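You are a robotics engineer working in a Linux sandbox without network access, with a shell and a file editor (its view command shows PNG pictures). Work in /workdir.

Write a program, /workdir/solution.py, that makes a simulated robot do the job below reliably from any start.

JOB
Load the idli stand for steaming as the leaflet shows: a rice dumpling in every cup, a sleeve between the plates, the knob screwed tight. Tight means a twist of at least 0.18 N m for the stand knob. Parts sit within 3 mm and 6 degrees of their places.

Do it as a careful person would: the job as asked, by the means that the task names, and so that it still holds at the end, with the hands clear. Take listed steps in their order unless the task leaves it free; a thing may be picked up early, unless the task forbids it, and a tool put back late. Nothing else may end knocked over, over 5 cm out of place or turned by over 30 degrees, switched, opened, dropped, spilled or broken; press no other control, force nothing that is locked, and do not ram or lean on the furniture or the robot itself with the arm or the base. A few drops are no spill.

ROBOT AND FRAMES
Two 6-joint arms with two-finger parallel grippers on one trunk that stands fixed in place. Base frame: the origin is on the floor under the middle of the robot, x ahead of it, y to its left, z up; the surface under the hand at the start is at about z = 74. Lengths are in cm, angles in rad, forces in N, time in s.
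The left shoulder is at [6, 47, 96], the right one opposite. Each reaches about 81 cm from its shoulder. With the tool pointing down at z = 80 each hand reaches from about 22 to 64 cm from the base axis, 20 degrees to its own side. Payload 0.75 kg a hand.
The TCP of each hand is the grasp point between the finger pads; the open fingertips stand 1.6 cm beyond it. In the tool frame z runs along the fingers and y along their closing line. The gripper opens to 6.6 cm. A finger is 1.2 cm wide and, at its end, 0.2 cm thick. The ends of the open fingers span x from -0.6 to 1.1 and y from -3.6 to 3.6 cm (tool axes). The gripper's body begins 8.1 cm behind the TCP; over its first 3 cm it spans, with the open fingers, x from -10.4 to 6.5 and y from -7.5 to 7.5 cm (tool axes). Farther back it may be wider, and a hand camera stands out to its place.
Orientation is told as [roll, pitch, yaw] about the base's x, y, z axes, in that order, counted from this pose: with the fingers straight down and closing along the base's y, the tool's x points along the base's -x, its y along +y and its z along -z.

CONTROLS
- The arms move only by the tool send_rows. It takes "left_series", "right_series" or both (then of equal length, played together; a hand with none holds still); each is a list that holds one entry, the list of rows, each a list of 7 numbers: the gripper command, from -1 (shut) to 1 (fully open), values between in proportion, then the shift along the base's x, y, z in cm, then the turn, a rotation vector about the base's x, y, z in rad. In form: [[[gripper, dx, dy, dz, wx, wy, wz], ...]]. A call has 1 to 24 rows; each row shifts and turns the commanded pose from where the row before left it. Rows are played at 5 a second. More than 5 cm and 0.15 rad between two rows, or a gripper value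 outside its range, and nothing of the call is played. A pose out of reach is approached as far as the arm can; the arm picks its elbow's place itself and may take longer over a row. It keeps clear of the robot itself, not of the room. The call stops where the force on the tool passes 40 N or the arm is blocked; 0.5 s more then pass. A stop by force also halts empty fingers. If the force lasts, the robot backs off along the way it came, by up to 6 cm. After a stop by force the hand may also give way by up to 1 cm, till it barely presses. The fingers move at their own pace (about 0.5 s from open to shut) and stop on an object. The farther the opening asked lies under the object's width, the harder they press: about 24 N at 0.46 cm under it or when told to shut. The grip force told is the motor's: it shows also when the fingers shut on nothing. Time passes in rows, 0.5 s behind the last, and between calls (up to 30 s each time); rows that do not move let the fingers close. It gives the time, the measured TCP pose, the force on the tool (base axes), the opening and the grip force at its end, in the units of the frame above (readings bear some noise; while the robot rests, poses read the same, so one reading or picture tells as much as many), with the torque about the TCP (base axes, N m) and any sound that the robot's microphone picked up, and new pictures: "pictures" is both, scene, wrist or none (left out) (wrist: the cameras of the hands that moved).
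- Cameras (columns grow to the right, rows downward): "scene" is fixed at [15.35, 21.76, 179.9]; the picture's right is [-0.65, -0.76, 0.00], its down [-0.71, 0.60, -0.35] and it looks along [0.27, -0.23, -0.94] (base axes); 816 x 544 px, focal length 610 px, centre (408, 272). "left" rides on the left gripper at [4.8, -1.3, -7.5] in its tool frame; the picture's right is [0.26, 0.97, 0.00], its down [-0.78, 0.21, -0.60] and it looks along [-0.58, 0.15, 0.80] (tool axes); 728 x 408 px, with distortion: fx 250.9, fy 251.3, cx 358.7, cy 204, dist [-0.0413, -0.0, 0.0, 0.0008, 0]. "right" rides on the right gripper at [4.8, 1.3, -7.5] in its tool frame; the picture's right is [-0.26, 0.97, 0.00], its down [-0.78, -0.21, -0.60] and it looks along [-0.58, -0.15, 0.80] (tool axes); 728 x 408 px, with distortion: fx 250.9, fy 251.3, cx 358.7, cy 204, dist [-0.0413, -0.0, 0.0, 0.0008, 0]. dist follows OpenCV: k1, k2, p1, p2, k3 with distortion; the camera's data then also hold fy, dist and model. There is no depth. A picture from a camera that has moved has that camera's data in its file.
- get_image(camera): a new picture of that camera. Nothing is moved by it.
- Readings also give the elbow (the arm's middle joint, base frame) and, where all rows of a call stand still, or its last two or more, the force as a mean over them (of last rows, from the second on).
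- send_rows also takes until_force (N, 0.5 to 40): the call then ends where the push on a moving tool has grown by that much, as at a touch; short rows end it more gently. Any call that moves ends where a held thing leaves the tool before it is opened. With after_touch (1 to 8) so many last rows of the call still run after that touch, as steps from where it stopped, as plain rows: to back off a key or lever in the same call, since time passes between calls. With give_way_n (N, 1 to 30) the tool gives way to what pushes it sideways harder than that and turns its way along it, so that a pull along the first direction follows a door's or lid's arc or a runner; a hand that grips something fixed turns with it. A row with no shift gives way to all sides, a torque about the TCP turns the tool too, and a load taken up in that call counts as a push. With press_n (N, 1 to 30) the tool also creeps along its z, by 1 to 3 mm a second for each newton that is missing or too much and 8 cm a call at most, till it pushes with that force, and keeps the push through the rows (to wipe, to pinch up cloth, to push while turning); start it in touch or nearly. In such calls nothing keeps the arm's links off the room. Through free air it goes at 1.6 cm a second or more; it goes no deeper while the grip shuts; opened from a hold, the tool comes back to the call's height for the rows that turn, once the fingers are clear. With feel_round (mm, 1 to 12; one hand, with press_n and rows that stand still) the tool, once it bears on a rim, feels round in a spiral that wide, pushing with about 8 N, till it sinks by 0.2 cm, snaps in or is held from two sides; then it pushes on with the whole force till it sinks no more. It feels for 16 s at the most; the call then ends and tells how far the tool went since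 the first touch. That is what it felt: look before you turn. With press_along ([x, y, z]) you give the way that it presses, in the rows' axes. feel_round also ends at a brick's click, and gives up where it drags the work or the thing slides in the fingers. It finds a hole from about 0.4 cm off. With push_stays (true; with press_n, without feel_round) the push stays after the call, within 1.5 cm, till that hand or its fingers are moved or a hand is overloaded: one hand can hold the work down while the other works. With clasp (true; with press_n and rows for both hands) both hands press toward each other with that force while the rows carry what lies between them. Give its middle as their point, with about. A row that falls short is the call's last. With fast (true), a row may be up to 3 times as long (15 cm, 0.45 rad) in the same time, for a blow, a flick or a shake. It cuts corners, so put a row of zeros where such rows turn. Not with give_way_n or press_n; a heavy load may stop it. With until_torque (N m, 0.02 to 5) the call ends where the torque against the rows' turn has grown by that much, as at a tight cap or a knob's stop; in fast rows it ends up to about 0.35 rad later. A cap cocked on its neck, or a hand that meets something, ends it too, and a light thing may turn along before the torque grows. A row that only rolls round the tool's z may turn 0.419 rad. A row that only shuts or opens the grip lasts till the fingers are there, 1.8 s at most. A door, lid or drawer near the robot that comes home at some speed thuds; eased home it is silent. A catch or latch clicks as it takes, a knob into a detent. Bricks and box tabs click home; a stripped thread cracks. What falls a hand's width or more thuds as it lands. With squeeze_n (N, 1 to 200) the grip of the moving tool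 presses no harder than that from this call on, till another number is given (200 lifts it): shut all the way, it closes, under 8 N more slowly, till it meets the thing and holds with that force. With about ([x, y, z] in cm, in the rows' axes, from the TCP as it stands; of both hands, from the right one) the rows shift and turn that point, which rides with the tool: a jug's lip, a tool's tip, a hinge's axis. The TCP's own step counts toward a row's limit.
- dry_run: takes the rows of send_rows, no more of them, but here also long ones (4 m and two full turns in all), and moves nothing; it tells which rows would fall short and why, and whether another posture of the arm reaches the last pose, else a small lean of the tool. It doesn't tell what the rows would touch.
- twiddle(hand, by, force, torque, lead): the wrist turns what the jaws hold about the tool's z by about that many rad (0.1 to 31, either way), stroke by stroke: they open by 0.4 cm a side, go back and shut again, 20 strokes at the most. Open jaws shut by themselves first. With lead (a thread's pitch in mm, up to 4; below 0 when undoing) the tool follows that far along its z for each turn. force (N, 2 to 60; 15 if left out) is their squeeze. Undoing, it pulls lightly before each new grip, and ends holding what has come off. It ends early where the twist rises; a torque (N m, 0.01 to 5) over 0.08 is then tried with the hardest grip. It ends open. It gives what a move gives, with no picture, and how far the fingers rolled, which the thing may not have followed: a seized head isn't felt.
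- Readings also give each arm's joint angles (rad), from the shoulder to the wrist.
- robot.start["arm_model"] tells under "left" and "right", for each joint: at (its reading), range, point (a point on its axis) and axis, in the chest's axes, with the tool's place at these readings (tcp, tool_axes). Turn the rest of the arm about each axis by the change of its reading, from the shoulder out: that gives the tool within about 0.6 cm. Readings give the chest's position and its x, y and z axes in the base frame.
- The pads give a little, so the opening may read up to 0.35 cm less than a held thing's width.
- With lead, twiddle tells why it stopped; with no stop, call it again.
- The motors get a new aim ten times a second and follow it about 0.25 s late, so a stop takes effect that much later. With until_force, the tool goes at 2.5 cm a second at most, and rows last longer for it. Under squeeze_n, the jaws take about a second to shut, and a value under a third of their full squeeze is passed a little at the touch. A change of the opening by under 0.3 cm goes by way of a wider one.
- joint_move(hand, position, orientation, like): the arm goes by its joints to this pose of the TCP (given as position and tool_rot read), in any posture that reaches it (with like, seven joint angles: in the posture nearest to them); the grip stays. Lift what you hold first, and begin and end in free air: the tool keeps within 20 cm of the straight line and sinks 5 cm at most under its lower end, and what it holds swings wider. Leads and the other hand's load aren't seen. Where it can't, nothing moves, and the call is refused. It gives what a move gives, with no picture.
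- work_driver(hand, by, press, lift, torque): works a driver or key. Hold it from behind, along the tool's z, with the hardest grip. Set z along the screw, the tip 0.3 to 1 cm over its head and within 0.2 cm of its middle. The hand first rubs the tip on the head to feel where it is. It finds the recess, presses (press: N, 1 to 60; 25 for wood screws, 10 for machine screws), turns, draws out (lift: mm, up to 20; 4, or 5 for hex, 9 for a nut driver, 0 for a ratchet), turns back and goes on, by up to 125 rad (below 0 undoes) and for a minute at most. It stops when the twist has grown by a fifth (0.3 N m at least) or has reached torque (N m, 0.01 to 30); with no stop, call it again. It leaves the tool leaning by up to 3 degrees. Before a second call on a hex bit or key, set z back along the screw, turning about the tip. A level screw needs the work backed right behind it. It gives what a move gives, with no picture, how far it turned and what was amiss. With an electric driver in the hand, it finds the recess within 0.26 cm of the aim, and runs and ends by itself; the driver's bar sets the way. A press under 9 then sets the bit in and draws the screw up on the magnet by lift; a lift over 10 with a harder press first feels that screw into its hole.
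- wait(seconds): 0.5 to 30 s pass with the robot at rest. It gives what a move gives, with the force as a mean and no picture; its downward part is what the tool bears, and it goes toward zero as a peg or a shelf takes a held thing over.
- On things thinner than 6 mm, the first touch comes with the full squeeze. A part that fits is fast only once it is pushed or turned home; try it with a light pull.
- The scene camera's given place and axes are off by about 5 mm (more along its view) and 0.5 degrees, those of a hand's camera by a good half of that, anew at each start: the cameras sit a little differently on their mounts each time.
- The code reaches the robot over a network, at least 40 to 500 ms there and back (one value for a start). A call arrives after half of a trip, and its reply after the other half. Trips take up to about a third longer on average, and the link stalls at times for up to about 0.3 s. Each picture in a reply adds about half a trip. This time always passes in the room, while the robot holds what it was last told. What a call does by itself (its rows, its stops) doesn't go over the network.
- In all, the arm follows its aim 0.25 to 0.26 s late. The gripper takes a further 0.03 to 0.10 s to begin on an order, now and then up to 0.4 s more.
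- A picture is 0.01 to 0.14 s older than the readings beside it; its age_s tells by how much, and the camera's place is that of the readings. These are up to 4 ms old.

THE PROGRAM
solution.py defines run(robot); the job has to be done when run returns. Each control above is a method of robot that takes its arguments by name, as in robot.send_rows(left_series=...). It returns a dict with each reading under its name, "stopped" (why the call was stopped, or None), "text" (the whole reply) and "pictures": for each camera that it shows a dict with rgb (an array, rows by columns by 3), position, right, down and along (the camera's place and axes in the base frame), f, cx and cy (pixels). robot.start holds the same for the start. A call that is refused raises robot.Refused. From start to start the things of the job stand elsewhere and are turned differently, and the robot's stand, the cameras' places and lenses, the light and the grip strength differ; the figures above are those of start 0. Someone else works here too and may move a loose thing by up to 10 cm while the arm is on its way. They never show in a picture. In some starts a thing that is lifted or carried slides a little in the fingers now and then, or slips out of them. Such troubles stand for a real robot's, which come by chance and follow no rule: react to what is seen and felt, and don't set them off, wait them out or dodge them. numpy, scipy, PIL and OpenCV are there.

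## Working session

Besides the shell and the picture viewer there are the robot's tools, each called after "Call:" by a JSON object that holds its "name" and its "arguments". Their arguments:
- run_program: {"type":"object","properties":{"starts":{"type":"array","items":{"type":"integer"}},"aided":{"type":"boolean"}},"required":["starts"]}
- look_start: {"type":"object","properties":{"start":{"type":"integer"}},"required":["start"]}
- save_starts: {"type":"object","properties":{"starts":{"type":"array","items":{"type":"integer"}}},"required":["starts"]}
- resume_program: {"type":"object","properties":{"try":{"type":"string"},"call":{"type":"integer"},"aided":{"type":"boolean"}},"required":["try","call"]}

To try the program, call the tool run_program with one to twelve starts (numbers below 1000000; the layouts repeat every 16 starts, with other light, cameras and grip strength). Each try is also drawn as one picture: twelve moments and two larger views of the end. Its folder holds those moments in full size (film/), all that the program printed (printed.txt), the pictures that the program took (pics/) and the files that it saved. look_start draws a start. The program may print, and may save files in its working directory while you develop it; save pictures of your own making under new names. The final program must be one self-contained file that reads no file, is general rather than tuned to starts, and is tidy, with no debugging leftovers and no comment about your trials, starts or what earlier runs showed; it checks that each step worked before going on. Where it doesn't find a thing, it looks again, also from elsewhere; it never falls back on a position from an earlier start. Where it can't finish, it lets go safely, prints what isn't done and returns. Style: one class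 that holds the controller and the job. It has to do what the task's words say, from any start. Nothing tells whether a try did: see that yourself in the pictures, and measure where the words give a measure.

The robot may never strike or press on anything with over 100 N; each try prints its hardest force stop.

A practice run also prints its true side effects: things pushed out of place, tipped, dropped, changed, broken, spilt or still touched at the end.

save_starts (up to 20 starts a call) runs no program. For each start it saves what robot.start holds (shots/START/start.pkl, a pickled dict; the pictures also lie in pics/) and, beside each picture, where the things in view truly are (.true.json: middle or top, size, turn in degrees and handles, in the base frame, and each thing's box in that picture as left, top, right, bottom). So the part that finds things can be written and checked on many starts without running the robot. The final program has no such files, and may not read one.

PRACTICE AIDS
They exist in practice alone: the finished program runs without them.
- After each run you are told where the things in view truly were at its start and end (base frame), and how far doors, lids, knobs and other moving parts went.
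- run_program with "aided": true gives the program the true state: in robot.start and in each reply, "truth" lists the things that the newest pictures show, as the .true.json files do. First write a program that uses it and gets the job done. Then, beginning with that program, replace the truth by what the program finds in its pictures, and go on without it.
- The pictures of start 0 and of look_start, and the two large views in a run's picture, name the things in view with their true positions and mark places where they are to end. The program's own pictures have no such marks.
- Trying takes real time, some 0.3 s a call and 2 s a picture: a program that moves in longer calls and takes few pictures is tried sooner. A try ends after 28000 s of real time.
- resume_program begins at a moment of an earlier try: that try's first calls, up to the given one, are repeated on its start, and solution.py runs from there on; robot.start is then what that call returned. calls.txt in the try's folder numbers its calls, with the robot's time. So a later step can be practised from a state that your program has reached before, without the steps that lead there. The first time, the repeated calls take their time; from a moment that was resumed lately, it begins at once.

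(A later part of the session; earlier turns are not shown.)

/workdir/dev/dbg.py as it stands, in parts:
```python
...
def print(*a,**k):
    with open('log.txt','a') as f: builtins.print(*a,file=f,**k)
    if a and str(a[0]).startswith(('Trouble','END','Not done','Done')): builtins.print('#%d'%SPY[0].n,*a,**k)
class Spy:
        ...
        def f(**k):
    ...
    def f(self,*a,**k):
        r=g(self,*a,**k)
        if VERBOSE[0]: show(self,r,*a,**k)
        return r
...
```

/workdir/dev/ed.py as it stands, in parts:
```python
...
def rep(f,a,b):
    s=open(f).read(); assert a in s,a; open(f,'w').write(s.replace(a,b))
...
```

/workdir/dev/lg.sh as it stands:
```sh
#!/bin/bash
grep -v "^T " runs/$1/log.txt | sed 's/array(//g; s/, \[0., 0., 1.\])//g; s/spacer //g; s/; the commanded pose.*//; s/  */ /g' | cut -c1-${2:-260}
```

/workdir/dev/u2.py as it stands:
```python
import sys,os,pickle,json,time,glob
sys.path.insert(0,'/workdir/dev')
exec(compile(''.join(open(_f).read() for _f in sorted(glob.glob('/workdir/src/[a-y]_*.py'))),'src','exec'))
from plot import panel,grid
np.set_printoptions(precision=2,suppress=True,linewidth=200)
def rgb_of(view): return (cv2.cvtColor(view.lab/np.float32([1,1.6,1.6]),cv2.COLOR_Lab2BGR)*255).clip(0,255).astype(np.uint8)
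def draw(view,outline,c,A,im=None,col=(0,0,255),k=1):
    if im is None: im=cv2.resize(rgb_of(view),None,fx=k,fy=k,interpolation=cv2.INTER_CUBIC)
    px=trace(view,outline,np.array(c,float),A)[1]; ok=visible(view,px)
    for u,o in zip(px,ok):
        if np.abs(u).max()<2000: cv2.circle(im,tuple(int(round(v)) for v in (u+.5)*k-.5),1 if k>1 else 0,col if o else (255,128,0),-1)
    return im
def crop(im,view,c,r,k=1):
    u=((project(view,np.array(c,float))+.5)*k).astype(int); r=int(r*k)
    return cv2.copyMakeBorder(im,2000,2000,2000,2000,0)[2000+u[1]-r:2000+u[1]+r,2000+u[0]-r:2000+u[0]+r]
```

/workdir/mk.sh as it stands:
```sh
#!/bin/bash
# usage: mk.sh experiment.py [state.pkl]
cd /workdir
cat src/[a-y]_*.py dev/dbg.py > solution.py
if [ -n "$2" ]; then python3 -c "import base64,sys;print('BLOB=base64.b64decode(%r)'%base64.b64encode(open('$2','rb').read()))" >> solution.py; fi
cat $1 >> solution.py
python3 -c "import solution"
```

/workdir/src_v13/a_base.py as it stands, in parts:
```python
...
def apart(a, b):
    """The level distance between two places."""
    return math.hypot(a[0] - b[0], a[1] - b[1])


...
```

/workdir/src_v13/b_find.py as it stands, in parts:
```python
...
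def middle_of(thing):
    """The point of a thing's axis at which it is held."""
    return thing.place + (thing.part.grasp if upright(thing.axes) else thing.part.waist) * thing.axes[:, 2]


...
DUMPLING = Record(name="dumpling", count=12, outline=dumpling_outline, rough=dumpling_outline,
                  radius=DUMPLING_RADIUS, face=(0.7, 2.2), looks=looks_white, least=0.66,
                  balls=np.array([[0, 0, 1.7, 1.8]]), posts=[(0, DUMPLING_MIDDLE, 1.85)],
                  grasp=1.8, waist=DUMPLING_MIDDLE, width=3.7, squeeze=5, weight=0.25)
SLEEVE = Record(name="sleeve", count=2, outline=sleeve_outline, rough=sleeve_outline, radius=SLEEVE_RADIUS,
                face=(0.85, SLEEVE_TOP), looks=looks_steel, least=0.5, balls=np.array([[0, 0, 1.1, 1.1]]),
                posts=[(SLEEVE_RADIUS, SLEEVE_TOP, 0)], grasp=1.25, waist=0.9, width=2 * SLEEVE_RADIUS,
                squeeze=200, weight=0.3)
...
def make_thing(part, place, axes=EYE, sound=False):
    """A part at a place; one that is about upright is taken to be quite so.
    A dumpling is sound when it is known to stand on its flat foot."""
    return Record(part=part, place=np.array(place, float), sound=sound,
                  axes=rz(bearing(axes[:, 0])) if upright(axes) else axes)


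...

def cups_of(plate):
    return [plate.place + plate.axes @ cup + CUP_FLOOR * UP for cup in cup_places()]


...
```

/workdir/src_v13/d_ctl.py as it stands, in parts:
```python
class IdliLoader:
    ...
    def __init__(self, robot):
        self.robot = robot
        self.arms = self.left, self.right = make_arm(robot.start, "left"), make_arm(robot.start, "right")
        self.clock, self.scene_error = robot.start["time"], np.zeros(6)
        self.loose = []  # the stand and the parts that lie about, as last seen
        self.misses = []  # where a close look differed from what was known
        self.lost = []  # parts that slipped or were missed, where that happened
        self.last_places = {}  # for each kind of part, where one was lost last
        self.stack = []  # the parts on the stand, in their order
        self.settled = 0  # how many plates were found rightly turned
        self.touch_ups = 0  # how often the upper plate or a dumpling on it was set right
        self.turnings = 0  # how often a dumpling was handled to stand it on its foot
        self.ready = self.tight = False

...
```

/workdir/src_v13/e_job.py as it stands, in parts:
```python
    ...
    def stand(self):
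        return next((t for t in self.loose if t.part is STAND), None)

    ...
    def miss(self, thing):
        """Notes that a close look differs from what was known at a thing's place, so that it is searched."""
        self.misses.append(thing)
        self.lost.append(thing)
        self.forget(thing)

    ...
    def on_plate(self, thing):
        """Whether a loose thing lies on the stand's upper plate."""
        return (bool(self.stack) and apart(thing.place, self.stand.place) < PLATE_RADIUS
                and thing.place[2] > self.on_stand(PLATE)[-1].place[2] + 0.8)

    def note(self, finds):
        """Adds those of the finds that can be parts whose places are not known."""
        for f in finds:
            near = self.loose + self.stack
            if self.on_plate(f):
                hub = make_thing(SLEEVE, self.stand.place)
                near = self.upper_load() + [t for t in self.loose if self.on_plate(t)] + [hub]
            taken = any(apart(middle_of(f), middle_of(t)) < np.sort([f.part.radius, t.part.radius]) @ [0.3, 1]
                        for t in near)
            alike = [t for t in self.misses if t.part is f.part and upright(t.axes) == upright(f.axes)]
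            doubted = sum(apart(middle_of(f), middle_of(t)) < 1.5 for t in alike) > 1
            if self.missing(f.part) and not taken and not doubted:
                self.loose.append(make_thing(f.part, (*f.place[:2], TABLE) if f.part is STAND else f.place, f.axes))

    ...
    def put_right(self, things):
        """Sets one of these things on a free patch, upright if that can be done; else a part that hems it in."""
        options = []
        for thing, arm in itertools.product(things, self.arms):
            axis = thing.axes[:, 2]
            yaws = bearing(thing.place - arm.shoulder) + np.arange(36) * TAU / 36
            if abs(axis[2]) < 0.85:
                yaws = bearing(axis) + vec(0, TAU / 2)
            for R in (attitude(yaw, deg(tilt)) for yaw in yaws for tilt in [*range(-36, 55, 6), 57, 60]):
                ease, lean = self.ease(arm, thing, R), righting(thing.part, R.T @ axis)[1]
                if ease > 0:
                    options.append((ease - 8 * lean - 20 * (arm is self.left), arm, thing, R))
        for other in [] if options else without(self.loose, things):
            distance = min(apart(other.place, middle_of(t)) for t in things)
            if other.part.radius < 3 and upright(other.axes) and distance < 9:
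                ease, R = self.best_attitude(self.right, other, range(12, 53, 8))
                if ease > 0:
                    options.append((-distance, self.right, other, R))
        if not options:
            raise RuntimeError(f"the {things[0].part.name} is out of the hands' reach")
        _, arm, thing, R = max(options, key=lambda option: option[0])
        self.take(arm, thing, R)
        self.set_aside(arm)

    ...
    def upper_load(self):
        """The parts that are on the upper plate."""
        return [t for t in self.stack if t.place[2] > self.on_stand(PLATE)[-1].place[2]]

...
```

```bash
cd /workdir && dev/lg.sh 041_start121 330 | sed -n 1,24p; echo; dev/lg.sh 041_start117 330 | sed -n 1,22p; echo; dev/lg.sh 041_start123 330 | grep -B8 -A3 "out of reach"; python3 dev/show.py 041_start121 39
```

```text
== #28 t=72 drop sleeve
 searched #36 t=93 [ 64.59 -27.08 74.85] False [('knob', [ 64.66, -27.06, 74.87])), ('sleeve', [ 65.04, -18.49, 74.86]))] missing [0, 0, 0, 1, 0]
 #39 sleeve [ 65.04 -18.49 74.86] ('d', [0.03, -0.03, -0.03], 'q 0.65 seen 1.00', [0.0, -0.1, 0.0])
 #39 dumpling [ 65.07 -18.52 74.83] ('d', [-1.36, -4.48, 0.22], 'q 0.96 seen 0.82', [0.0, 0.0, -0.0])
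Trouble a dumpling is in the way
== #39 t=101 recover
after recover [('sleeve', [ 65.07, -18.52, 74.83]))] [('sleeve', [65.2, -11.4, 75.8], 88.0, 0), ('sleeve', [64.9, -18.4, 75.8], 88.0, 0)]
 #50 sleeve [ 65.07 -18.52 74.83] ('d', [0.02, -0.08, 0.21], 'q 0.79 seen 1.00', [0.1, -0.0, -0.0])
 #50 dumpling [ 65.09 -18.6 75.04] None
 #50 sleeve [ 65.09 -18.6 75.04] None
 #50 knob [ 65.09 -18.6 75.04] None
 took t=140.7 sleeve [ 65.09 -18.6 75.04] yaw 66 tilt 30 w 1.94 [(65.2, -11.4, 75.8, 88.0, 0), (65.2, -18.2, 79.2, 88.0, 1)]
 set aside #67 sleeve [ 31. -22. 74.] [(31.1, -21.7, 74.9, -113.0, 0)]
 #70 sleeve [ 31. -22. 74.] ('d', [0.16, 0.12, -0.04], 'q 0.85 seen 1.00', [0.1, 0.2, -0.0])
 #70 dumpling [ 31.16 -21.88 73.96] None
 #70 sleeve [ 31.16 -21.88 73.96] None
 #70 knob [ 31.16 -21.88 73.96] None
 took t=177.9 sleeve [ 31.16 -21.88 73.96] yaw 135 tilt 42 w 1.96 [(30.9, -21.9, 77.9, -113.0, 0)]
 #76 sleeve [ 30.94 -21.91 77.08] ('d', [0.01, -0.09, -0.13], 'q 0.90 seen 0.52', [-0.4, 0.4, -0.1])
FETCHED sleeve 177.9 [0.01 0.01 1. ] [('sleeve', [65.2, -11.4, 75.8], 88.0, 0), ('sleeve', [30.9, -21.9, 77.9], -113.0, 0)]
 set aside #85 sleeve [ 31. -22. 74.] [(30.8, -21.9, 74.9, -83.0, 0)]
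== #85 t=193 drop knob
 #88 knob [ 64.66 -27.06 74.87] ('d', [-0.08, -0.24, 0.21], 'q 0.88 seen 1.00', [-0.2, -0.2, -0.0])
 #88 dumpling [ 64.58 -27.29 75.08] None

== #28 t=68 drop sleeve
 searched #36 t=87 [ 62.75 -18.3 74.9 ] False [('knob', [ 62.73, -18.36, 74.84])), ('sleeve', [ 64.79, -10.52, 74.65])), ('sleeve', [64.63, -3.74, 74.86]))] missing [0, 0, 0, 0, 0]
 #39 sleeve [ 64.79 -10.52 74.65] ('d', [-0.34, -0.36, 0.18], 'q 0.86 seen 1.00', [-0.0, -0.0, 0.0])
 #39 dumpling [ 64.45 -10.88 74.82] None
 #39 sleeve [ 64.45 -10.88 74.82] None
 #39 knob [ 64.45 -10.88 74.82] None
 took t=104.3 sleeve [ 64.45 -10.88 74.82] yaw 62 tilt 42 w 1.96 [(64.3, -3.2, 75.8, 89.0, 0), (64.3, -10.4, 78.2, 87.0, 0)]
DROP sleeve [ 57.7 -12.55 83.85]
== #49 t=112 recover
 searched #62 t=139 [ 57.7 -12.55 83.85] True [('knob', [ 62.73, -18.36, 74.84])), ('sleeve', [64.63, -3.74, 74.86])), ('sleeve', [66.09, -2.42, 74.04]))] missing [0, 0, 0, 0, 0]
after recover [('sleeve', [64.63, -3.74, 74.86])), ('sleeve', [66.09, -2.42, 74.04]))] [('sleeve', [64.3, -3.2, 75.8], 89.0, 0), ('sleeve', [58.1, -11.5, 75.9], 101.0, 90)]
Trouble the sleeve is out of the hands' reach
== #62 t=139 recover
after recover [('sleeve', [64.63, -3.74, 74.86])), ('sleeve', [66.09, -2.42, 74.04]))] [('sleeve', [64.3, -3.2, 75.8], 89.0, 0), ('sleeve', [58.1, -11.5, 75.9], 101.0, 90)]
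Trouble the sleeve is out of the hands' reach
== #68 t=152 recover
after recover [('sleeve', [64.63, -3.74, 74.86])), ('sleeve', [66.09, -2.42, 74.04]))] [('sleeve', [64.3, -3.2, 75.8], 89.0, 0), ('sleeve', [58.1, -11.5, 75.9], 101.0, 90)]
Trouble the sleeve is out of the hands' reach
== #73 t=160 recover
after recover [('sleeve', [64.63, -3.74, 74.86])), ('sleeve', [66.09, -2.42, 74.04]))] [('sleeve', [64.3, -3.2, 75.8], 89.0, 0), ('sleeve', [58.1, -11.5, 75.9], 101.0, 90)]
Trouble the sleeve is out of the hands' reach
== #78 t=168 drop knob

 #66 dumpling [ 42.98 -17.16 74.9 ] ('d', [-0.13, -0.02, 0.15], 'q 0.98 seen 1.00', [-0.0, 0.0, -0.0])
 #66 dumpling [ 42.85 -17.17 75.05] None
 #66 sleeve [ 42.85 -17.17 75.05] None
 #66 knob [ 42.85 -17.17 75.05] None
 took t=147.1 dumpling [ 42.85 -17.17 75.05] yaw 39 tilt 12 w 3.52 [(42.7, -10.8, 76.6, 93.0, 0), (43.5, -17.1, 79.5, 143.0, 0), (43.5, -23.6, 76.6, -167.0, 0), (49.9, -17.1, 76.6, 163.0, 0)]
 set aside #78 dumpling [ 31. -22. 74.] [(31.3, -22.1, 75.7, -106.0, 0)]
 #81 sleeve [ 45.44 -15.83 75.93] ('d', [-0.05, -0.1, 0.02], 'q 0.85 seen 1.00', [-76.8, 68.2, 72.3])
 took t=174.6 sleeve [ 45.39 -15.92 75.96] yaw -84 tilt 24 w 1.96 [(45.8, -14.8, 78.9, 8.0, 90)]
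Trouble a pose is out of reach
== #94 t=187 recover
after recover [('sleeve', [ 64.39, -10.3 , 74.08])), ('sleeve', [ 31., -34., 74.]))] [('sleeve', [63.9, -10.9, 75.8], 93.0, 0), ('sleeve', [31.5, -34.1, 74.9], 156.0, 0)]
 #105 sleeve [ 31. -34. 74.] ('d', [-0.05, -0.07, -0.01], 'q 0.77 seen 1.00', [0.2, 0.1, -0.0])
```

View /workdir/dev/a.png

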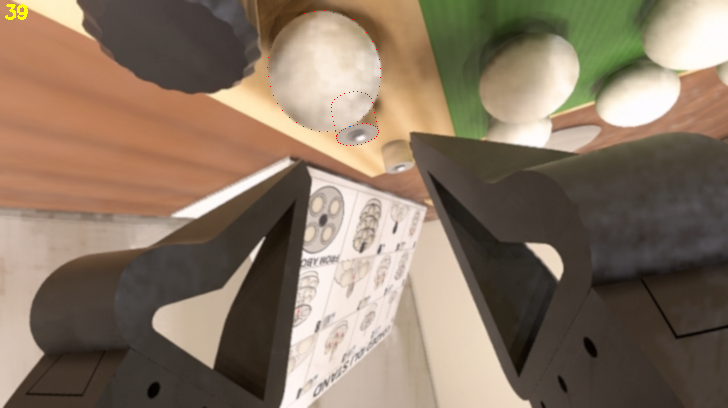

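```bash
cd /workdir && cat dev/ed.py && python3 - <<'EOF'
import sys; sys.path.insert(0,'dev')
from ed import *
rep(J,'''            if self.on_plate(f):
                hub = make_thing(SLEEVE, self.stand.place)
                near = self.upper_load() + [t for t in self.loose if self.on_plate(t)] + [hub]
            taken = any(apart(middle_of(f), middle_of(t)) < np.sort([f.part.radius, t.part.radius]) @ [0.3, 1]
                        for t in near)
''','''            if self.on_plate(f):
                near = self.upper_load() + [t for t in self.loose if self.on_plate(t)]
            taken = any(overlap(f, t) for t in near) or self.stack and apart(middle_of(f), self.stand.place) < 1.9
''')
rep(B,'''def cups_of(plate):''','''def overlap(a, b):
    """Whether two finds lie too close together to be two things."""
    small, large = sorted((a.part.radius, b.part.radius))
    return apart(middle_of(a), middle_of(b)) < max(large + 0.3 * small, 2.6 if a.part is b.part else 0)


def cups_of(plate):''')
rep(J,'''        if not options:
            raise RuntimeError(f"the {things[0].part.name} is out of the hands' reach")
''','''        if not options:
            for thing in [t for t in things if t.part is not DUMPLING]:
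                self.miss(thing)
            raise RuntimeError(f"the {things[0].part.name} is out of the hands' reach")
''')
rep(J,'''"""Notes that a close look differs from what was known at a thing's place, so that it is searched."""''','''"""Gives up a thing's place as wrong, so that the patch around it is searched anew."""''')
rep(D,'''# where a close look differed from what was known''','''# things whose places proved wrong''')
EOF
python3 dev/lint.py | grep -v "unused local"; python3 dev/mock.py "range(2)"; diff -r src_v13 src
```

```text
def sub(f,a,b,new):
    s=open(f).read(); i=s.index(a); j=s.index(b,i) if b else len(s); open(f,'w').write(s[:i]+new+s[j:])
def rep(f,a,b):
    s=open(f).read(); assert a in s,a; open(f,'w').write(s.replace(a,b))
A,B,C,D,J='src/a_base.py','src/b_find.py','src/c_arm.py','src/d_ctl.py','src/e_job.py'
unused globals {'run'}
unused methods {'work', '__init__'} unknown attrs set()
long lines 0 lines 1934
0 gap 1.25 add_dumpling7 time 536 cpu 5
1 gap 1.25 add_dumpling7 time 538 cpu 4
diff -r src_v13/b_find.py src/b_find.py
89a90,95
> def overlap(a, b):
>     """Whether two finds lie too close together to be two things."""
>     small, large = sorted((a.part.radius, b.part.radius))
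>     return apart(middle_of(a), middle_of(b)) < max(large + 0.3 * small, 2.6 if a.part is b.part else 0)
> 
> 
diff -r src_v13/d_ctl.py src/d_ctl.py
11c11
<         self.misses = []  # where a close look differed from what was known
---
>         self.misses = []  # things whose places proved wrong
diff -r src_v13/e_job.py src/e_job.py
16c16
<         """Notes that a close look differs from what was known at a thing's place, so that it is searched."""
---
>         """Gives up a thing's place as wrong, so that the patch around it is searched anew."""
35,38c35,36
<                 hub = make_thing(SLEEVE, self.stand.place)
<                 near = self.upper_load() + [t for t in self.loose if self.on_plate(t)] + [hub]
<             taken = any(apart(middle_of(f), middle_of(t)) < np.sort([f.part.radius, t.part.radius]) @ [0.3, 1]
<                         for t in near)
---
>                 near = self.upper_load() + [t for t in self.loose if self.on_plate(t)]
>             taken = any(overlap(f, t) for t in near) or self.stack and apart(middle_of(f), self.stand.place) < 1.9
251a250,251
>             for thing in [t for t in things if t.part is not DUMPLING]:
>                 self.miss(thing)
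```

```bash
cd /workdir && ./mk.sh dev/e13.py
```

```text
(no output)
```

Call:
{"name": "run_program", "arguments": {"starts": [117,125,126,127], "aided": true}}

```text
start 117: the program ran to its end; ended at 454 s after 218 calls; force stops 0; side effects: none; picture: runs/042_start117/film.png
truly, at the start (base frame, cm): idli stand middle [55.1, 14.2, 82.2], turned -66.0 degrees; idli plate middle [48.5, 52.5, 76.5], turned 90.0 degrees; rice dumpling middle [43.3, -1.4, 76.6], turned 89.0 degrees; rice dumpling middle [43.5, -7.8, 76.6], turned 139.0 degrees; rice dumpling middle [43.1, -14.2, 76.6], turned -171.0 degrees; rice dumpling middle [43.3, -20.6, 76.6], turned -121.0 degrees; spacer sleeve middle [64.3, -3.2, 75.8], turned 89.0 degrees; idli plate middle [48.5, 35.5, 76.5], turned 107.0 degrees; rice dumpling middle [49.8, -1.8, 76.6], turned 109.0 degrees; rice dumpling middle [50.0, -8.2, 76.6], turned 159.0 degrees; rice dumpling middle [49.6, -14.6, 76.6], turned -151.0 degrees; rice dumpling middle [49.7, -21.0, 76.6], turned -101.0 degrees; spacer sleeve middle [64.2, -10.2, 75.8], turned 89.0 degrees; idli plate middle [62.7, 44.0, 76.5], turned 124.0 degrees; rice dumpling middle [56.3, -2.2, 76.6], turned 129.0 degrees; rice dumpling middle [56.5, -8.6, 76.6], turned 179.0 degrees
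truly, at the end (base frame, cm): idli stand middle [55.1, 14.2, 82.2], turned -66.0 degrees; idli plate middle [48.5, 52.5, 76.5], turned 90.0 degrees; rice dumpling middle [43.3, -1.4, 76.6], turned 89.0 degrees; rice dumpling middle [43.5, -7.8, 76.6], turned 139.0 degrees; rice dumpling middle [42.9, -14.1, 76.6], turned -176.0 degrees; rice dumpling middle [43.3, -20.6, 76.6], turned -121.0 degrees; spacer sleeve middle [64.3, -3.2, 75.8], turned 89.0 degrees; idli plate middle [48.5, 35.5, 76.5], turned 107.0 degrees; rice dumpling middle [49.8, -1.8, 76.6], turned 109.0 degrees; rice dumpling middle [50.0, -8.2, 76.6], turned 159.0 degrees; rice dumpling middle [33.9, -27.8, 75.7], turned -161.0 degrees; rice dumpling middle [30.8, -33.7, 75.7], turned 79.0 degrees; spacer sleeve middle [30.9, -21.5, 74.9], turned 98.0 degrees; idli plate middle [62.7, 44.0, 76.5], turned 124.0 degrees; rice dumpling middle [56.3, -2.2, 76.6], turned 129.0 degrees; rice dumpling middle [56.5, -8.6, 76.6], turned 179.0 degrees

start 125: the program ran to its end; ended at 563 s after 250 calls; force stops 0; side effects: none; picture: runs/042_start125/film.png
truly, at the start (base frame, cm): idli stand middle [55.8, 5.5, 82.2], turned -87.0 degrees; idli plate middle [47.9, 40.7, 76.5], turned 92.0 degrees; rice dumpling middle [44.5, -12.1, 76.6], turned 89.0 degrees; rice dumpling middle [44.6, -18.5, 76.6], turned 139.0 degrees; rice dumpling middle [44.2, -24.9, 76.6], turned -171.0 degrees; rice dumpling middle [44.3, -31.3, 76.6], turned -121.0 degrees; spacer sleeve middle [67.1, -12.4, 75.8], turned 157.0 degrees; idli plate middle [48.6, 23.7, 76.5], turned 109.0 degrees; rice dumpling middle [51.0, -12.5, 76.6], turned 109.0 degrees; rice dumpling middle [51.1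, -18.9, 76.6], turned 159.0 degrees; rice dumpling middle [50.6, -25.3, 76.6], turned -151.0 degrees; rice dumpling middle [50.8, -31.7, 76.6], turned -101.0 degrees; spacer sleeve middle [65.2, -19.5, 75.8], turned -81.0 degrees; idli plate middle [62.4, 32.8, 76.5], turned 126.0 degrees; rice dumpling middle [57.4, -13.0, 76.6], turned 129.0 degrees; rice dumpling middle [57.6, -19.4, 76.6], turned 179.0 degrees
truly, at the end (base frame, cm): 
#250 END ['run', 'fetch', '<lambda>', 'seek', 'f', 'search', 'pictures', 'look', 'f'] TimeoutError('cap')

start 126: the program ran to its end; ended at 499 s after 272 calls; force stops 0; side effects: none; picture: runs/042_start126/film.png
truly, at the start (base frame, cm): idli stand middle [54.0, 12.0, 82.2], turned 19.0 degrees; idli plate middle [48.5, 52.5, 76.5], turned 90.0 degrees; rice dumpling middle [44.0, -3.7, 76.6], turned 90.0 degrees; rice dumpling middle [44.3, -10.1, 76.6], turned 140.0 degrees; rice dumpling middle [44.0, -16.5, 76.6], turned -170.0 degrees; rice dumpling middle [44.4, -22.9, 76.6], turned -120.0 degrees; spacer sleeve middle [65.1, -5.0, 75.8], turned 90.0 degrees; idli plate middle [48.5, 35.5, 76.5], turned 107.0 degrees; rice dumpling middle [50.5, -4.0, 76.6], turned 110.0 degrees; rice dumpling middle [50.8, -10.4, 76.6], turned 160.0 degrees; rice dumpling middle [50.5, -16.8, 76.6], turned -150.0 degrees; rice dumpling middle [50.9, -23.2, 76.6], turned -100.0 degrees; spacer sleeve middle [65.1, -12.0, 75.8], turned 90.0 degrees; idli plate middle [62.7, 44.0, 76.5], turned 124.0 degrees; rice dumpling middle [57.0, -4.2, 76.6], turned 130.0 degrees; rice dumpling middle [57.3, -10.6, 76.6], turned -180.0 degrees
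truly, at the end (base frame, cm): idli stand middle [54.0, 12.0, 82.2], turned 19.0 degrees; idli plate middle [48.5, 52.5, 76.5], turned 90.0 degrees; rice dumpling middle [43.9, -3.7, 76.6], turned 90.0 degrees; rice dumpling middle [44.3, -10.1, 76.6], turned 140.0 degrees; rice dumpling middle [42.4, -15.2, 76.8], turned -143.0 degrees; rice dumpling middle [44.4, -22.9, 76.6], turned -120.0 degrees; spacer sleeve middle [31.2, -21.8, 74.9], turned -40.0 degrees; idli plate middle [48.5, 35.5, 76.5], turned 107.0 degrees; rice dumpling middle [50.4, -4.0, 76.6], turned 110.0 degrees; rice dumpling middle [50.7, -10.3, 76.6], turned 162.0 degrees; rice dumpling middle [50.6, -16.6, 76.6], turned -149.0 degrees; rice dumpling middle [51.0, -23.2, 76.6], turned -99.0 degrees; spacer sleeve middle [53.7, -11.1, 75.9], turned 43.0 degrees; idli plate middle [62.7, 44.0, 76.5], turned 124.0 degrees; rice dumpling middle [57.0, -4.2, 76.6], turned 130.0 degrees; rice dumpling middle [57.3, -10.6, 76.6], turned -180.0 degrees
#64 Trouble a pose is out of reach
#176 Trouble the knob is not where it was
#215 Trouble the knob is not where it was

start 127: the program ran to its end; ended at 384 s after 205 calls; force stops 0; side effects: none; picture: runs/042_start127/film.png
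truly, at the start (base frame, cm): idli stand middle [55.5, 6.8, 82.2], turned -84.0 degrees; idli plate middle [48.5, 42.5, 76.5], turned 90.0 degrees; rice dumpling middle [43.8, -11.6, 76.6], turned 93.0 degrees; rice dumpling middle [44.5, -18.0, 76.6], turned 143.0 degrees; rice dumpling middle [44.6, -24.4, 76.6], turned -167.0 degrees; rice dumpling middle [45.3, -30.8, 76.6], turned -117.0 degrees; spacer sleeve middle [65.0, -11.8, 75.8], turned 93.0 degrees; idli plate middle [48.5, 25.5, 76.5], turned 107.0 degrees; rice dumpling middle [50.3, -11.5, 76.6], turned 113.0 degrees; rice dumpling middle [51.0, -17.9, 76.6], turned 163.0 degrees; rice dumpling middle [51.1, -24.3, 76.6], turned -147.0 degrees; rice dumpling middle [51.8, -30.7, 76.6], turned -97.0 degrees; spacer sleeve middle [65.4, -18.7, 75.8], turned 93.0 degrees; idli plate middle [62.7, 34.0, 76.5], turned 124.0 degrees; rice dumpling middle [57.7, -9.8, 76.6], turned -36.0 degrees; rice dumpling middle [57.5, -17.8, 76.6], turned -177.0 degrees
truly, at the end (base frame, cm): idli plate middle [48.5, 42.5, 76.5], turned 90.0 degrees; rice dumpling middle [43.8, -11.6, 76.6], turned 93.0 degrees; rice dumpling middle [44.5, -18.0, 76.6], turned 144.0 degrees; rice dumpling middle [44.6, -24.4, 76.6], turned -167.0 degrees; rice dumpling middle [45.3, -30.8, 76.6], turned -117.0 degrees; spacer sleeve middle [31.0, -22.3, 74.9], turned -141.0 degrees; idli plate middle [48.5, 25.5, 76.5], turned 107.0 degrees; rice dumpling middle [50.3, -11.5, 76.6], turned 113.0 degrees; rice dumpling middle [51.0, -17.9, 76.6], turned 163.0 degrees; rice dumpling middle [51.1, -24.3, 76.6], turned -147.0 degrees; rice dumpling middle [51.8, -30.7, 76.6], turned -97.0 degrees; spacer sleeve middle [63.4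, -22.5, 75.9], turned 43.0 degrees; idli plate middle [62.7, 34.0, 76.5], turned 124.0 degrees; rice dumpling middle [57.7, -9.8, 76.6], turned -36.0 degrees; rice dumpling middle [57.4, -17.8, 76.6], turned -176.0 degrees; rice dumpling middle [58.1, -23.4, 76.6], turned 112.0 degrees
#154 Trouble the knob is not where it was
```

```bash
cd /workdir && for r in 117 125 126 127; do echo "=== $r"; dev/lg.sh 042_start$r 250 | grep -E "^(==|DROP|FETCHED|after recover|Trouble|END)|took|set aside|searched"; done
```

```text
=== 117
== #28 t=68 drop sleeve
 searched #36 t=88 [ 62.6 -18.26 74.85] False [('knob', [ 62.59, -18.28, 74.81])), ('sleeve', [ 64.38, -10.69, 74.84])), ('sleeve', [64.48, -3.72, 74.87]))] missing [0, 0, 0, 0, 0]
 took t=102.1 sleeve [ 64.34 -10.72 74.8 ] yaw 62 tilt 42 w 1.96 [(64.3, -3.2, 75.8, 89.0, 0), (64.1, -10.4, 78.0, 88.0, 1)]
DROP sleeve [ 57.33 -12.37 83.68]
== #47 t=110 recover
 searched #60 t=137 [ 57.33 -12.37 83.68] True [('knob', [ 62.59, -18.28, 74.81])), ('sleeve', [64.48, -3.72, 74.87])), ('sleeve', [ 56.3 , -12.63, 74.83]))] missing [0, 0, 0, 0, 0]
after recover [('sleeve', [64.48, -3.72, 74.87])), ('sleeve', [ 56.3 , -12.63, 74.83]))] [('sleeve', [64.3, -3.2, 75.8], 89.0, 0), ('sleeve', [56.2, -12.1, 75.8], 103.0, 0)]
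 took t=159.2 sleeve [ 56.34 -12.64 74.8 ] yaw 84 tilt 12 w 1.96 [(56.2, -12.1, 78.8, 110.0, 0)]
 set aside #80 sleeve [ 31. -22. 74.] [(31.2, -21.3, 74.9, -35.0, 0)]
 took t=198.3 sleeve [ 31.31 -21.72 73.94] yaw 135 tilt 42 w 2.03 [(31.3, -21.4, 77.9, -32.0, 1)]
FETCHED sleeve 198.3 [-0.01 -0. 1. ] [('sleeve', [64.3, -3.2, 75.8], 89.0, 0), ('sleeve', [31.2, -21.3, 78.0], -32.0, 1)]
 set aside #101 sleeve [ 31. -22. 74.] [(30.9, -21.5, 74.9, 98.0, 0)]
== #101 t=223 drop knob
 took t=243.9 knob [ 62.59 -18.28 74.7 ] yaw 27 tilt 24 w 3.05 []
 set aside #121 knob [ 31. -34. 74.] []
 took t=280.4 knob [ 31.37 -33.69 73.91] yaw 0 tilt 0 w 3.07 []
DROP knob [ 44.4 -15.85 92.6 ]
== #136 t=291 recover
 searched #149 t=317 [ 44.4 -15.85 92.6 ] True [('sleeve', [64.48, -3.72, 74.87])), ('sleeve', [ 31., -22., 74.])), ('knob', [ 52.85, -17.58, 75.34]), [-0.89, -0.4 , 0.24]))] missing [0, 0, 0, 0, 0]
after recover [('knob', [ 52.85, -17.58, 75.34]), [-0.89, -0.4 , 0.24]))] [('sleeve', [64.3, -3.2, 75.8], 89.0, 0), ('sleeve', [30.9, -21.5, 74.9], 98.0, 0)]
 took t=339.7 dumpling [ 50.09 -21.9 75.01] yaw 60 tilt 12 w 3.59 [(43.3, -20.6, 76.6, -121.0, 0), (49.7, -14.5, 76.6, -145.0, 0), (50.3, -21.4, 79.5, -114.0, 0)]
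 set aside #165 dumpling [ 31. -34. 74.] [(30.8, -33.7, 75.7, 79.0, 0)]
 took t=370.9 dumpling [ 49.75 -14.98 75.01] yaw -54 tilt 12 w 3.62 [(42.9, -14.1, 76.6, -176.0, 0), (43.3, -20.6, 76.6, -121.0, 0), (50.0, -8.2, 76.6, 159.0, 0), (49.8, -14.4, 79.3, -144.0, 0)]
 set aside #180 dumpling [ 34. -28. 74.] [(33.9, -27.8, 75.7, -161.0, 0), (30.8, -33.7, 75.7, 79.0, 0)]
 took t=406.4 knob [ 52.36 -17.76 76.19] yaw 24 tilt 24 w 2.96 []
 set aside #198 knob [ 28. -28. 74.] []
 took t=438.8 knob [ 27.9 -28.04 73.89] yaw 0 tilt 0 w 3.01 []
FETCHED knob 438.8 [0.01 0. 1. ] [('sleeve', [64.3, -3.2, 75.8], 89.0, 0), ('sleeve', [30.9, -21.5, 74.9], 98.0, 0)]
 set aside #218 knob [ 28. -28. 74.] []
=== 125
== #28 t=63 drop sleeve
 searched #36 t=82 [ 64.4 -29.99 74.83] False [('knob', [ 64.35, -30.09, 74.86])), ('sleeve', [ 64.4 , -20.03, 74.87]))] missing [0, 0, 0, 1, 0]
 took t=99.0 sleeve [ 64.53 -20.08 74.84] yaw 70 tilt 42 w 1.95 [(67.1, -12.4, 75.8, 157.0, 0), (65.0, -19.5, 78.2, -85.0, 1)]
DROP sleeve [ 57.99 -19.39 83.95]
== #49 t=107 recover
 searched #62 t=132 [ 57.99 -19.39 83.95] True [('knob', [ 64.35, -30.09, 74.86])), ('sleeve', [ 59.64, -17.19, 75.9 ]), [0.8 , 0.6 , 0.02]))] missing [0, 0, 0, 1, 0]
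after recover [('sleeve', [ 59.64, -17.19, 75.9 ]), [0.8 , 0.6 , 0.02]))] [('sleeve', [67.1, -12.4, 75.8], 157.0, 0), ('sleeve', [61.1, -16.0, 75.9], -53.0, 90)]
 took t=147.7 dumpling [ 56.82 -19.98 75.05] yaw 28 tilt 12 w 3.65 [(51.1, -18.9, 76.6, 159.0, 0), (50.6, -25.3, 76.6, -151.0, 0), (57.4, -13.0, 76.6, 129.0, 0), (57.4, -19.4, 78.9, 179.0, 0)]
 set aside #77 dumpling [ 31. -22. 74.] [(31.8, -21.4, 75.7, 91.0, 0)]
 took t=173.6 dumpling [ 56.71 -13.56 75.07] yaw 3 tilt 20 w 3.61 [(51.0, -12.5, 76.6, 109.0, 0), (51.1, -18.9, 76.6, 159.0, 0), (57.6, -13.1, 79.4, 130.0, 1)]
 set aside #92 dumpling [ 31. -34. 74.] [(31.9, -33.9, 75.7, 34.0, 0)]
 took t=204.0 sleeve [ 59.72 -17.09 75.96] yaw 37 tilt 30 w 1.97 [(67.1, -12.4, 75.8, 157.0, 0), (61.0, -16.1, 78.5, -53.0, 90)]
 set aside #113 sleeve [ 34. -28. 74.] [(34.9, -27.5, 74.9, -123.0, 180)]
 took t=249.0 sleeve [ 34.08 -27.86 73.92] yaw -56 tilt 42 w 1.94 [(35.0, -27.4, 77.9, -123.0, 180)]
FETCHED sleeve 249.0 [-0. 0.01 1. ] [('sleeve', [67.1, -12.4, 75.8], 157.0, 0), ('sleeve', [35.0, -27.4, 77.9], -123.0, 180)]
 set aside #135 sleeve [ 34. -28. 74.] []
== #135 t=271 drop knob
 took t=287.2 knob [ 64.35 -30.14 74.77] yaw 16 tilt 18 w 2.96 []
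 set aside #155 knob [ 28. -28. 74.] []
 took t=323.3 knob [ 27.85 -28.22 73.87] yaw 0 tilt 0 w 2.97 []
DROP knob [44.77 -5.15 99.8 ]
== #170 t=334 recover
 searched #183 t=359 [44.77 -5.15 99.8 ] True [('sleeve', [ 34., -28., 74.]))] missing [0, 0, 0, 1, 1]
after recover [] []
 searched #192 t=389 [ 34.52 -20.07 74.7 ] False [('sleeve', [ 34., -28., 74.])), ('sleeve', [ 34.9 , -20.51, 74.82]))] missing [0, 0, 0, 0, 1]
 searched #199 t=404 [ 66.34 -12.91 74.92] False [('sleeve', [ 34., -28., 74.])), ('sleeve', [ 34.9 , -20.51, 74.82]))] missing [0, 0, 0, 0, 1]
 searched #206 t=419 [ 41.93 -23.85 74.88] False [('sleeve', [ 34., -28., 74.])), ('sleeve', [ 34.9 , -20.51, 74.82]))] missing [0, 0, 0, 0, 1]
 searched #213 t=435 [40. -6.5 74.9] True [('sleeve', [ 34., -28., 74.])), ('sleeve', [ 34.9 , -20.51, 74.82]))] missing [0, 0, 0, 0, 1]
 searched #220 t=458 [53. -6.5 74.9] True [('sleeve', [ 34., -28., 74.])), ('sleeve', [ 34.9 , -20.51, 74.82]))] missing [0, 0, 0, 0, 1]
 searched #227 t=481 [40. 6. 74.9] True [('sleeve', [ 34., -28., 74.])), ('sleeve', [ 34.9 , -20.51, 74.82]))] missing [0, 0, 0, 0, 1]
 searched #234 t=501 [53. 6. 74.9] True [('sleeve', [ 34., -28., 74.])), ('sleeve', [ 34.9 , -20.51, 74.82]))] missing [0, 0, 0, 0, 1]
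 searched #241 t=525 [ 40. -19. 74.9] True [('sleeve', [ 34., -28., 74.])), ('sleeve', [ 34.9 , -20.51, 74.82]))] missing [0, 0, 0, 0, 1]
 searched #248 t=548 [ 53. -19. 74.9] True [('sleeve', [ 34., -28., 74.])), ('sleeve', [ 34.9 , -20.51, 74.82]))] missing [0, 0, 0, 0, 1]
END ['run', 'fetch', '<lambda>', 'seek', 'f', 'search', 'pictures', 'look', 'f'] TimeoutError('cap')
=== 126
== #28 t=60 drop sleeve
 searched #36 t=78 [ 65.03 -20.8 74.79] False [('knob', [ 64.95, -20.95, 74.79])), ('sleeve', [ 64.86, -12.54, 74.82]))] missing [0, 0, 0, 1, 0]
 took t=89.6 sleeve [ 65.09 -12.41 74.66] yaw 60 tilt 42 w 1.98 [(65.1, -5.0, 75.8, 90.0, 0), (65.0, -12.1, 78.2, 88.0, 0)]
DROP sleeve [ 55.25 -12.86 84.24]
== #47 t=96 recover
 searched #60 t=119 [ 55.25 -12.86 84.24] True [('knob', [ 64.95, -20.95, 74.79])), ('sleeve', [64.88, -5.52, 74.88]))] missing [0, 0, 0, 1, 0]
after recover [('sleeve', [64.88, -5.52, 74.88]))] [('sleeve', [65.1, -5.0, 75.8], 90.0, 0), ('sleeve', [53.7, -11.1, 75.9], 43.0, 90)]
Trouble a pose is out of reach
== #64 t=129 recover
after recover [('sleeve', [65.11, -5.43, 74.64]))] [('sleeve', [65.1, -5.0, 75.8], 90.0, 0), ('sleeve', [53.7, -11.1, 75.9], 43.0, 90)]
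 took t=157.1 sleeve [65.09 -5.42 74.67] yaw 25 tilt 42 w 1.93 [(64.8, -5.1, 78.1, 91.0, 1)]
 set aside #91 sleeve [ 31. -22. 74.] [(31.4, -21.8, 74.9, -99.0, 0)]
 took t=184.9 sleeve [ 31.32 -22.04 73.99] yaw 135 tilt 42 w 2.04 [(31.6, -21.9, 78.1, -99.0, 0)]
FETCHED sleeve 184.9 [-0. -0. 1.] [('sleeve', [31.6, -21.9, 78.1], -99.0, 0), ('sleeve', [53.7, -11.1, 75.9], 43.0, 90)]
 set aside #108 sleeve [ 31. -22. 74.] [(31.2, -21.8, 74.9, -40.0, 0)]
== #108 t=197 drop knob
 took t=215.3 knob [ 65.02 -20.92 74.58] yaw 24 tilt 24 w 3.05 []
 set aside #127 knob [ 31. -34. 74.] []
 took t=247.6 knob [ 31.27 -34.05 73.87] yaw 0 tilt 0 w 2.99 []
DROP knob [ 51.11 -20.18 98.56]
== #142 t=259 recover
 searched #155 t=283 [ 51.11 -20.18 98.56] True [('sleeve', [ 31., -22., 74.])), ('knob', [ 45.11, -17.59, 77.85]), [ 0.08, -0.08, -0.99])), ('sleeve', [ 53.68, -12.59, 76. ]), [-0.63, 0.78, 0.05]))] missing [0, 0, 0, 0, 0]
after recover [('knob', [ 45.11, -17.59, 77.85]), [ 0.08, -0.08, -0.99]))] [('sleeve', [31.2, -21.8, 74.9], -40.0, 0), ('sleeve', [53.7, -11.1, 75.9], 43.0, 90)]
 took t=305.9 knob [ 45.16 -17.68 78.12] yaw 167 tilt 36 w 3.06 []
 set aside #172 knob [ 31. -34. 74.] []
Trouble the knob is not where it was
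== #176 t=333 recover
 searched #190 t=356 [ 31. -34. 74.] True [('sleeve', [ 31., -22., 74.])), ('sleeve', [ 53.68, -12.59, 76. ]), [-0.63, 0.78, 0.05])), ('knob', [ 33.29, -34.11, 75.39]), [-1. , 0.05, 0.02]))] missing [0, 0, 0, 0, 0]
after recover [('knob', [ 33.29, -34.11, 75.39]), [-1. , 0.05, 0.02]))] [('sleeve', [31.2, -21.8, 74.9], -40.0, 0), ('sleeve', [53.7, -11.1, 75.9], 43.0, 90)]
 took t=384.8 knob [ 33.25 -34.22 75.68] yaw -3 tilt 6 w 2.95 []
 set aside #211 knob [ 31. -34. 74.] []
Trouble the knob is not where it was
== #215 t=406 recover
 searched #229 t=429 [ 31. -34. 74.] True [('sleeve', [ 31., -22., 74.])), ('sleeve', [ 53.68, -12.59, 76. ]), [-0.63, 0.78, 0.05])), ('knob', [ 31.65, -34.11, 75.19]), [-0.97, 0.13, 0.22]))] missing [0, 0, 0, 0, 0]
after recover [('knob', [ 31.65, -34.11, 75.19]), [-0.97, 0.13, 0.22]))] [('sleeve', [31.2, -21.8, 74.9], -40.0, 0), ('sleeve', [53.7, -11.1, 75.9], 43.0, 90)]
 took t=456.8 knob [ 31.79 -34.23 75.46] yaw -7 tilt 6 w 2.98 []
 set aside #249 knob [ 31. -34. 74.] []
 took t=487.7 knob [ 31.4 -33.97 73.96] yaw 0 tilt 0 w 2.96 []
FETCHED knob 487.7 [0.03 0. 1. ] [('sleeve', [31.2, -21.8, 74.9], -40.0, 0), ('sleeve', [53.7, -11.1, 75.9], 43.0, 90)]
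 set aside #272 knob [ 31. -34. 74.] []
=== 127
== #28 t=61 drop sleeve
 searched #36 t=79 [ 65.66 -27.71 74.85] False [('knob', [ 65.65, -27.53, 74.89])), ('sleeve', [ 64.92, -10.89, 74.92])), ('sleeve', [ 65.43, -17.93, 74.89]))] missing [0, 0, 0, 0, 0]
 took t=94.6 sleeve [ 65.32 -18.12 74.85] yaw 71 tilt 42 w 1.96 [(65.0, -11.8, 75.8, 93.0, 0), (65.3, -18.9, 78.2, 93.0, 1)]
DROP sleeve [ 58.42 -18.07 83.61]
== #49 t=101 recover
 searched #62 t=125 [ 58.42 -18.07 83.61] True [('knob', [ 65.65, -27.53, 74.89])), ('sleeve', [ 64.92, -10.89, 74.92]))] missing [0, 0, 0, 1, 0]
after recover [('sleeve', [ 64.92, -10.89, 74.92]))] [('sleeve', [65.0, -11.8, 75.8], 93.0, 0), ('sleeve', [63.4, -22.5, 75.9], 43.0, 90)]
 took t=140.1 sleeve [ 64.83 -11.14 74.82] yaw 61 tilt 42 w 1.95 [(64.9, -11.8, 78.7, 86.0, 0)]
FETCHED sleeve 140.1 [ 0. -0.01 1. ] [('sleeve', [64.9, -11.8, 78.7], 86.0, 0), ('sleeve', [63.4, -22.5, 75.9], 43.0, 90)]
 set aside #81 sleeve [ 31. -22. 74.] [(31.0, -22.3, 74.9, -141.0, 0)]
== #81 t=156 drop knob
 took t=177.1 knob [ 65.51 -27.55 74.87] yaw 18 tilt 24 w 3.03 []
 set aside #102 knob [ 31. -34. 74.] []
 took t=207.8 knob [ 31.09 -33.96 73.91] yaw 0 tilt 0 w 3.02 []
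DROP knob [ 49.13 -15.23 100.56]
== #117 t=219 recover
 searched #130 t=243 [ 49.13 -15.23 100.56] True [('sleeve', [ 31., -22., 74.])), ('knob', [ 48.48, -13.95, 76.3 ]), [-0.99, -0.06, 0.08])), ('sleeve', [ 64.03, -22.59, 75.93]), [-0.72, 0.69, -0.07]))] missing [0, 0, 0, 0, 0]
after recover [('knob', [ 48.48, -13.95, 76.3 ]), [-0.99, -0.06, 0.08]))] [('sleeve', [31.0, -22.3, 74.9], -141.0, 0), ('sleeve', [63.4, -22.5, 75.9], 43.0, 90)]
 took t=277.0 knob [ 48.66 -13.96 76.47] yaw 0 tilt 0 w 3.0 []
 set aside #150 knob [ 31. -34. 74.] []
Trouble the knob is not where it was
== #154 t=298 recover
 searched #168 t=322 [ 31. -34. 74.] True [('sleeve', [ 31., -22., 74.])), ('sleeve', [ 64.03, -22.59, 75.93]), [-0.72, 0.69, -0.07])), ('knob', [ 31.59, -35.12, 75.22]), [-0.96, 0.2 , 0.21]))] missing [0, 0, 0, 0, 0]
after recover [('knob', [ 31.59, -35.12, 75.22]), [-0.96, 0.2 , 0.21]))] [('sleeve', [31.0, -22.3, 74.9], -141.0, 0), ('sleeve', [63.4, -22.5, 75.9], 43.0, 90)]
 took t=346.8 knob [ 31.79 -35.2 75.48] yaw -12 tilt 6 w 3.0 []
 set aside #186 knob [ 31. -34. 74.] []
 took t=373.9 knob [ 31.4 -33.9 73.92] yaw 0 tilt 0 w 2.99 []
FETCHED knob 373.9 [0.01 0. 1. ] [('sleeve', [31.0, -22.3, 74.9], -141.0, 0), ('sleeve', [63.4, -22.5, 75.9], 43.0, 90)]
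 set aside #205 knob [ 31. -34. 74.] []
```

```bash
cd /workdir && ls runs/042_start125/film; python3 -c "
from PIL import Image
import glob
f=sorted(glob.glob('runs/042_start125/film/*'))
print(Image.open(f[-1]).size)"
```

```text
00_0s.png
01_26s.png
02_54s.png
03_86s.png
04_110s.png
05_140s.png
06_179s.png
07_227s.png
08_285s.png
09_375s.png
10_469s.png
11_563s.png
(640, 400)
```

View /workdir/runs/042_start125/film.png

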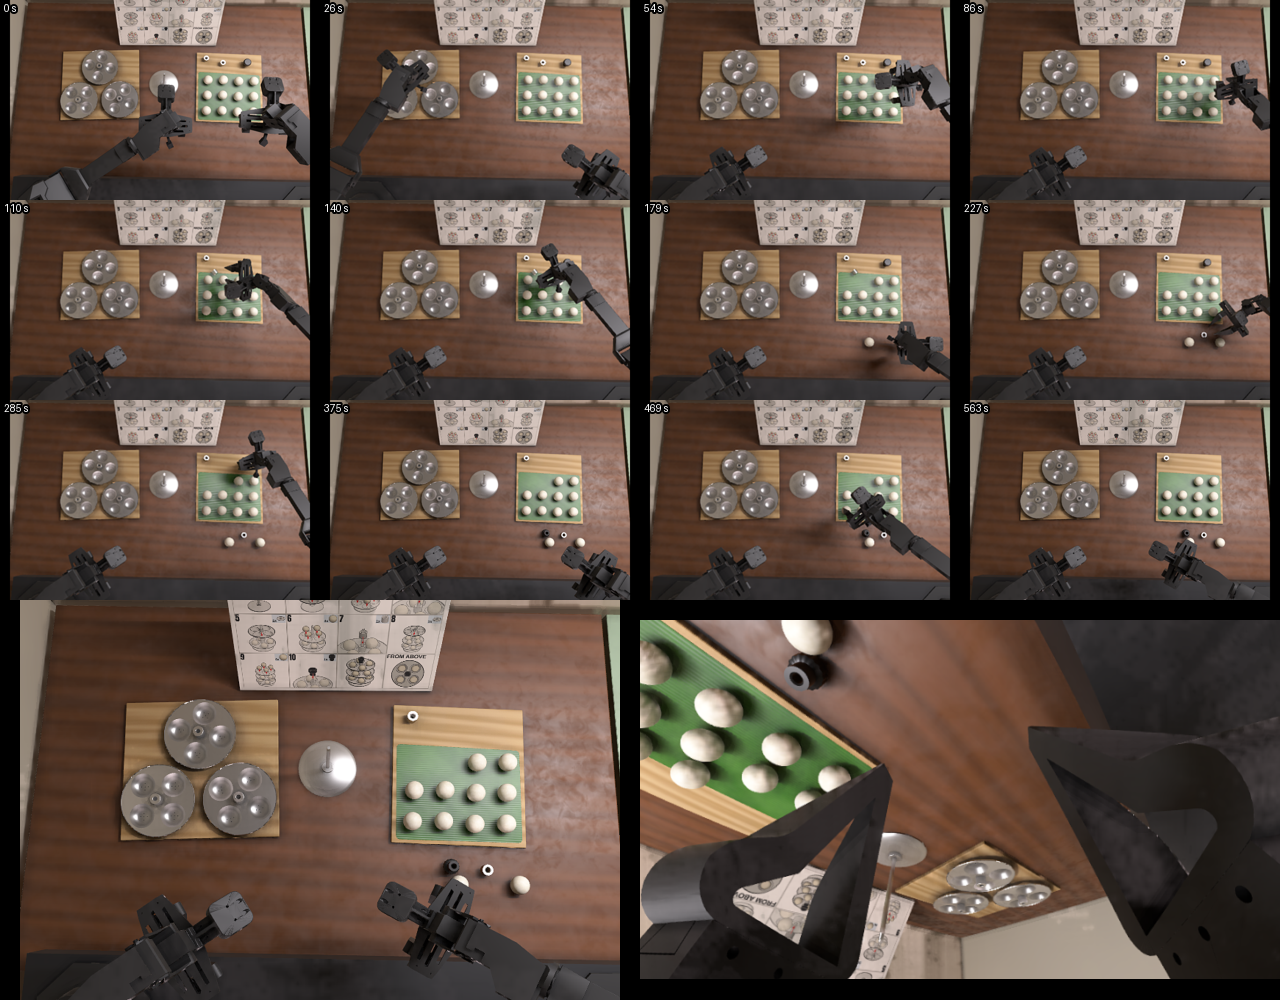

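```bash
cd /workdir && rm -rf src_v14 && cp -r src src_v14 && cat src/[a-z]_*.py > solution.py && python3 -c "import solution" && grep -n "open(\|pickle\|truth\|import " solution.py; md5sum solution.py
```

```text
6:import itertools
7:import math
8:from types import SimpleNamespace as Record
10:import cv2
11:import numpy as np
12:from scipy.ndimage import gaussian_filter1d, map_coordinates
13:from scipy.optimize import least_squares
631235a317f84a37c79935e579c8616f  solution.py
```

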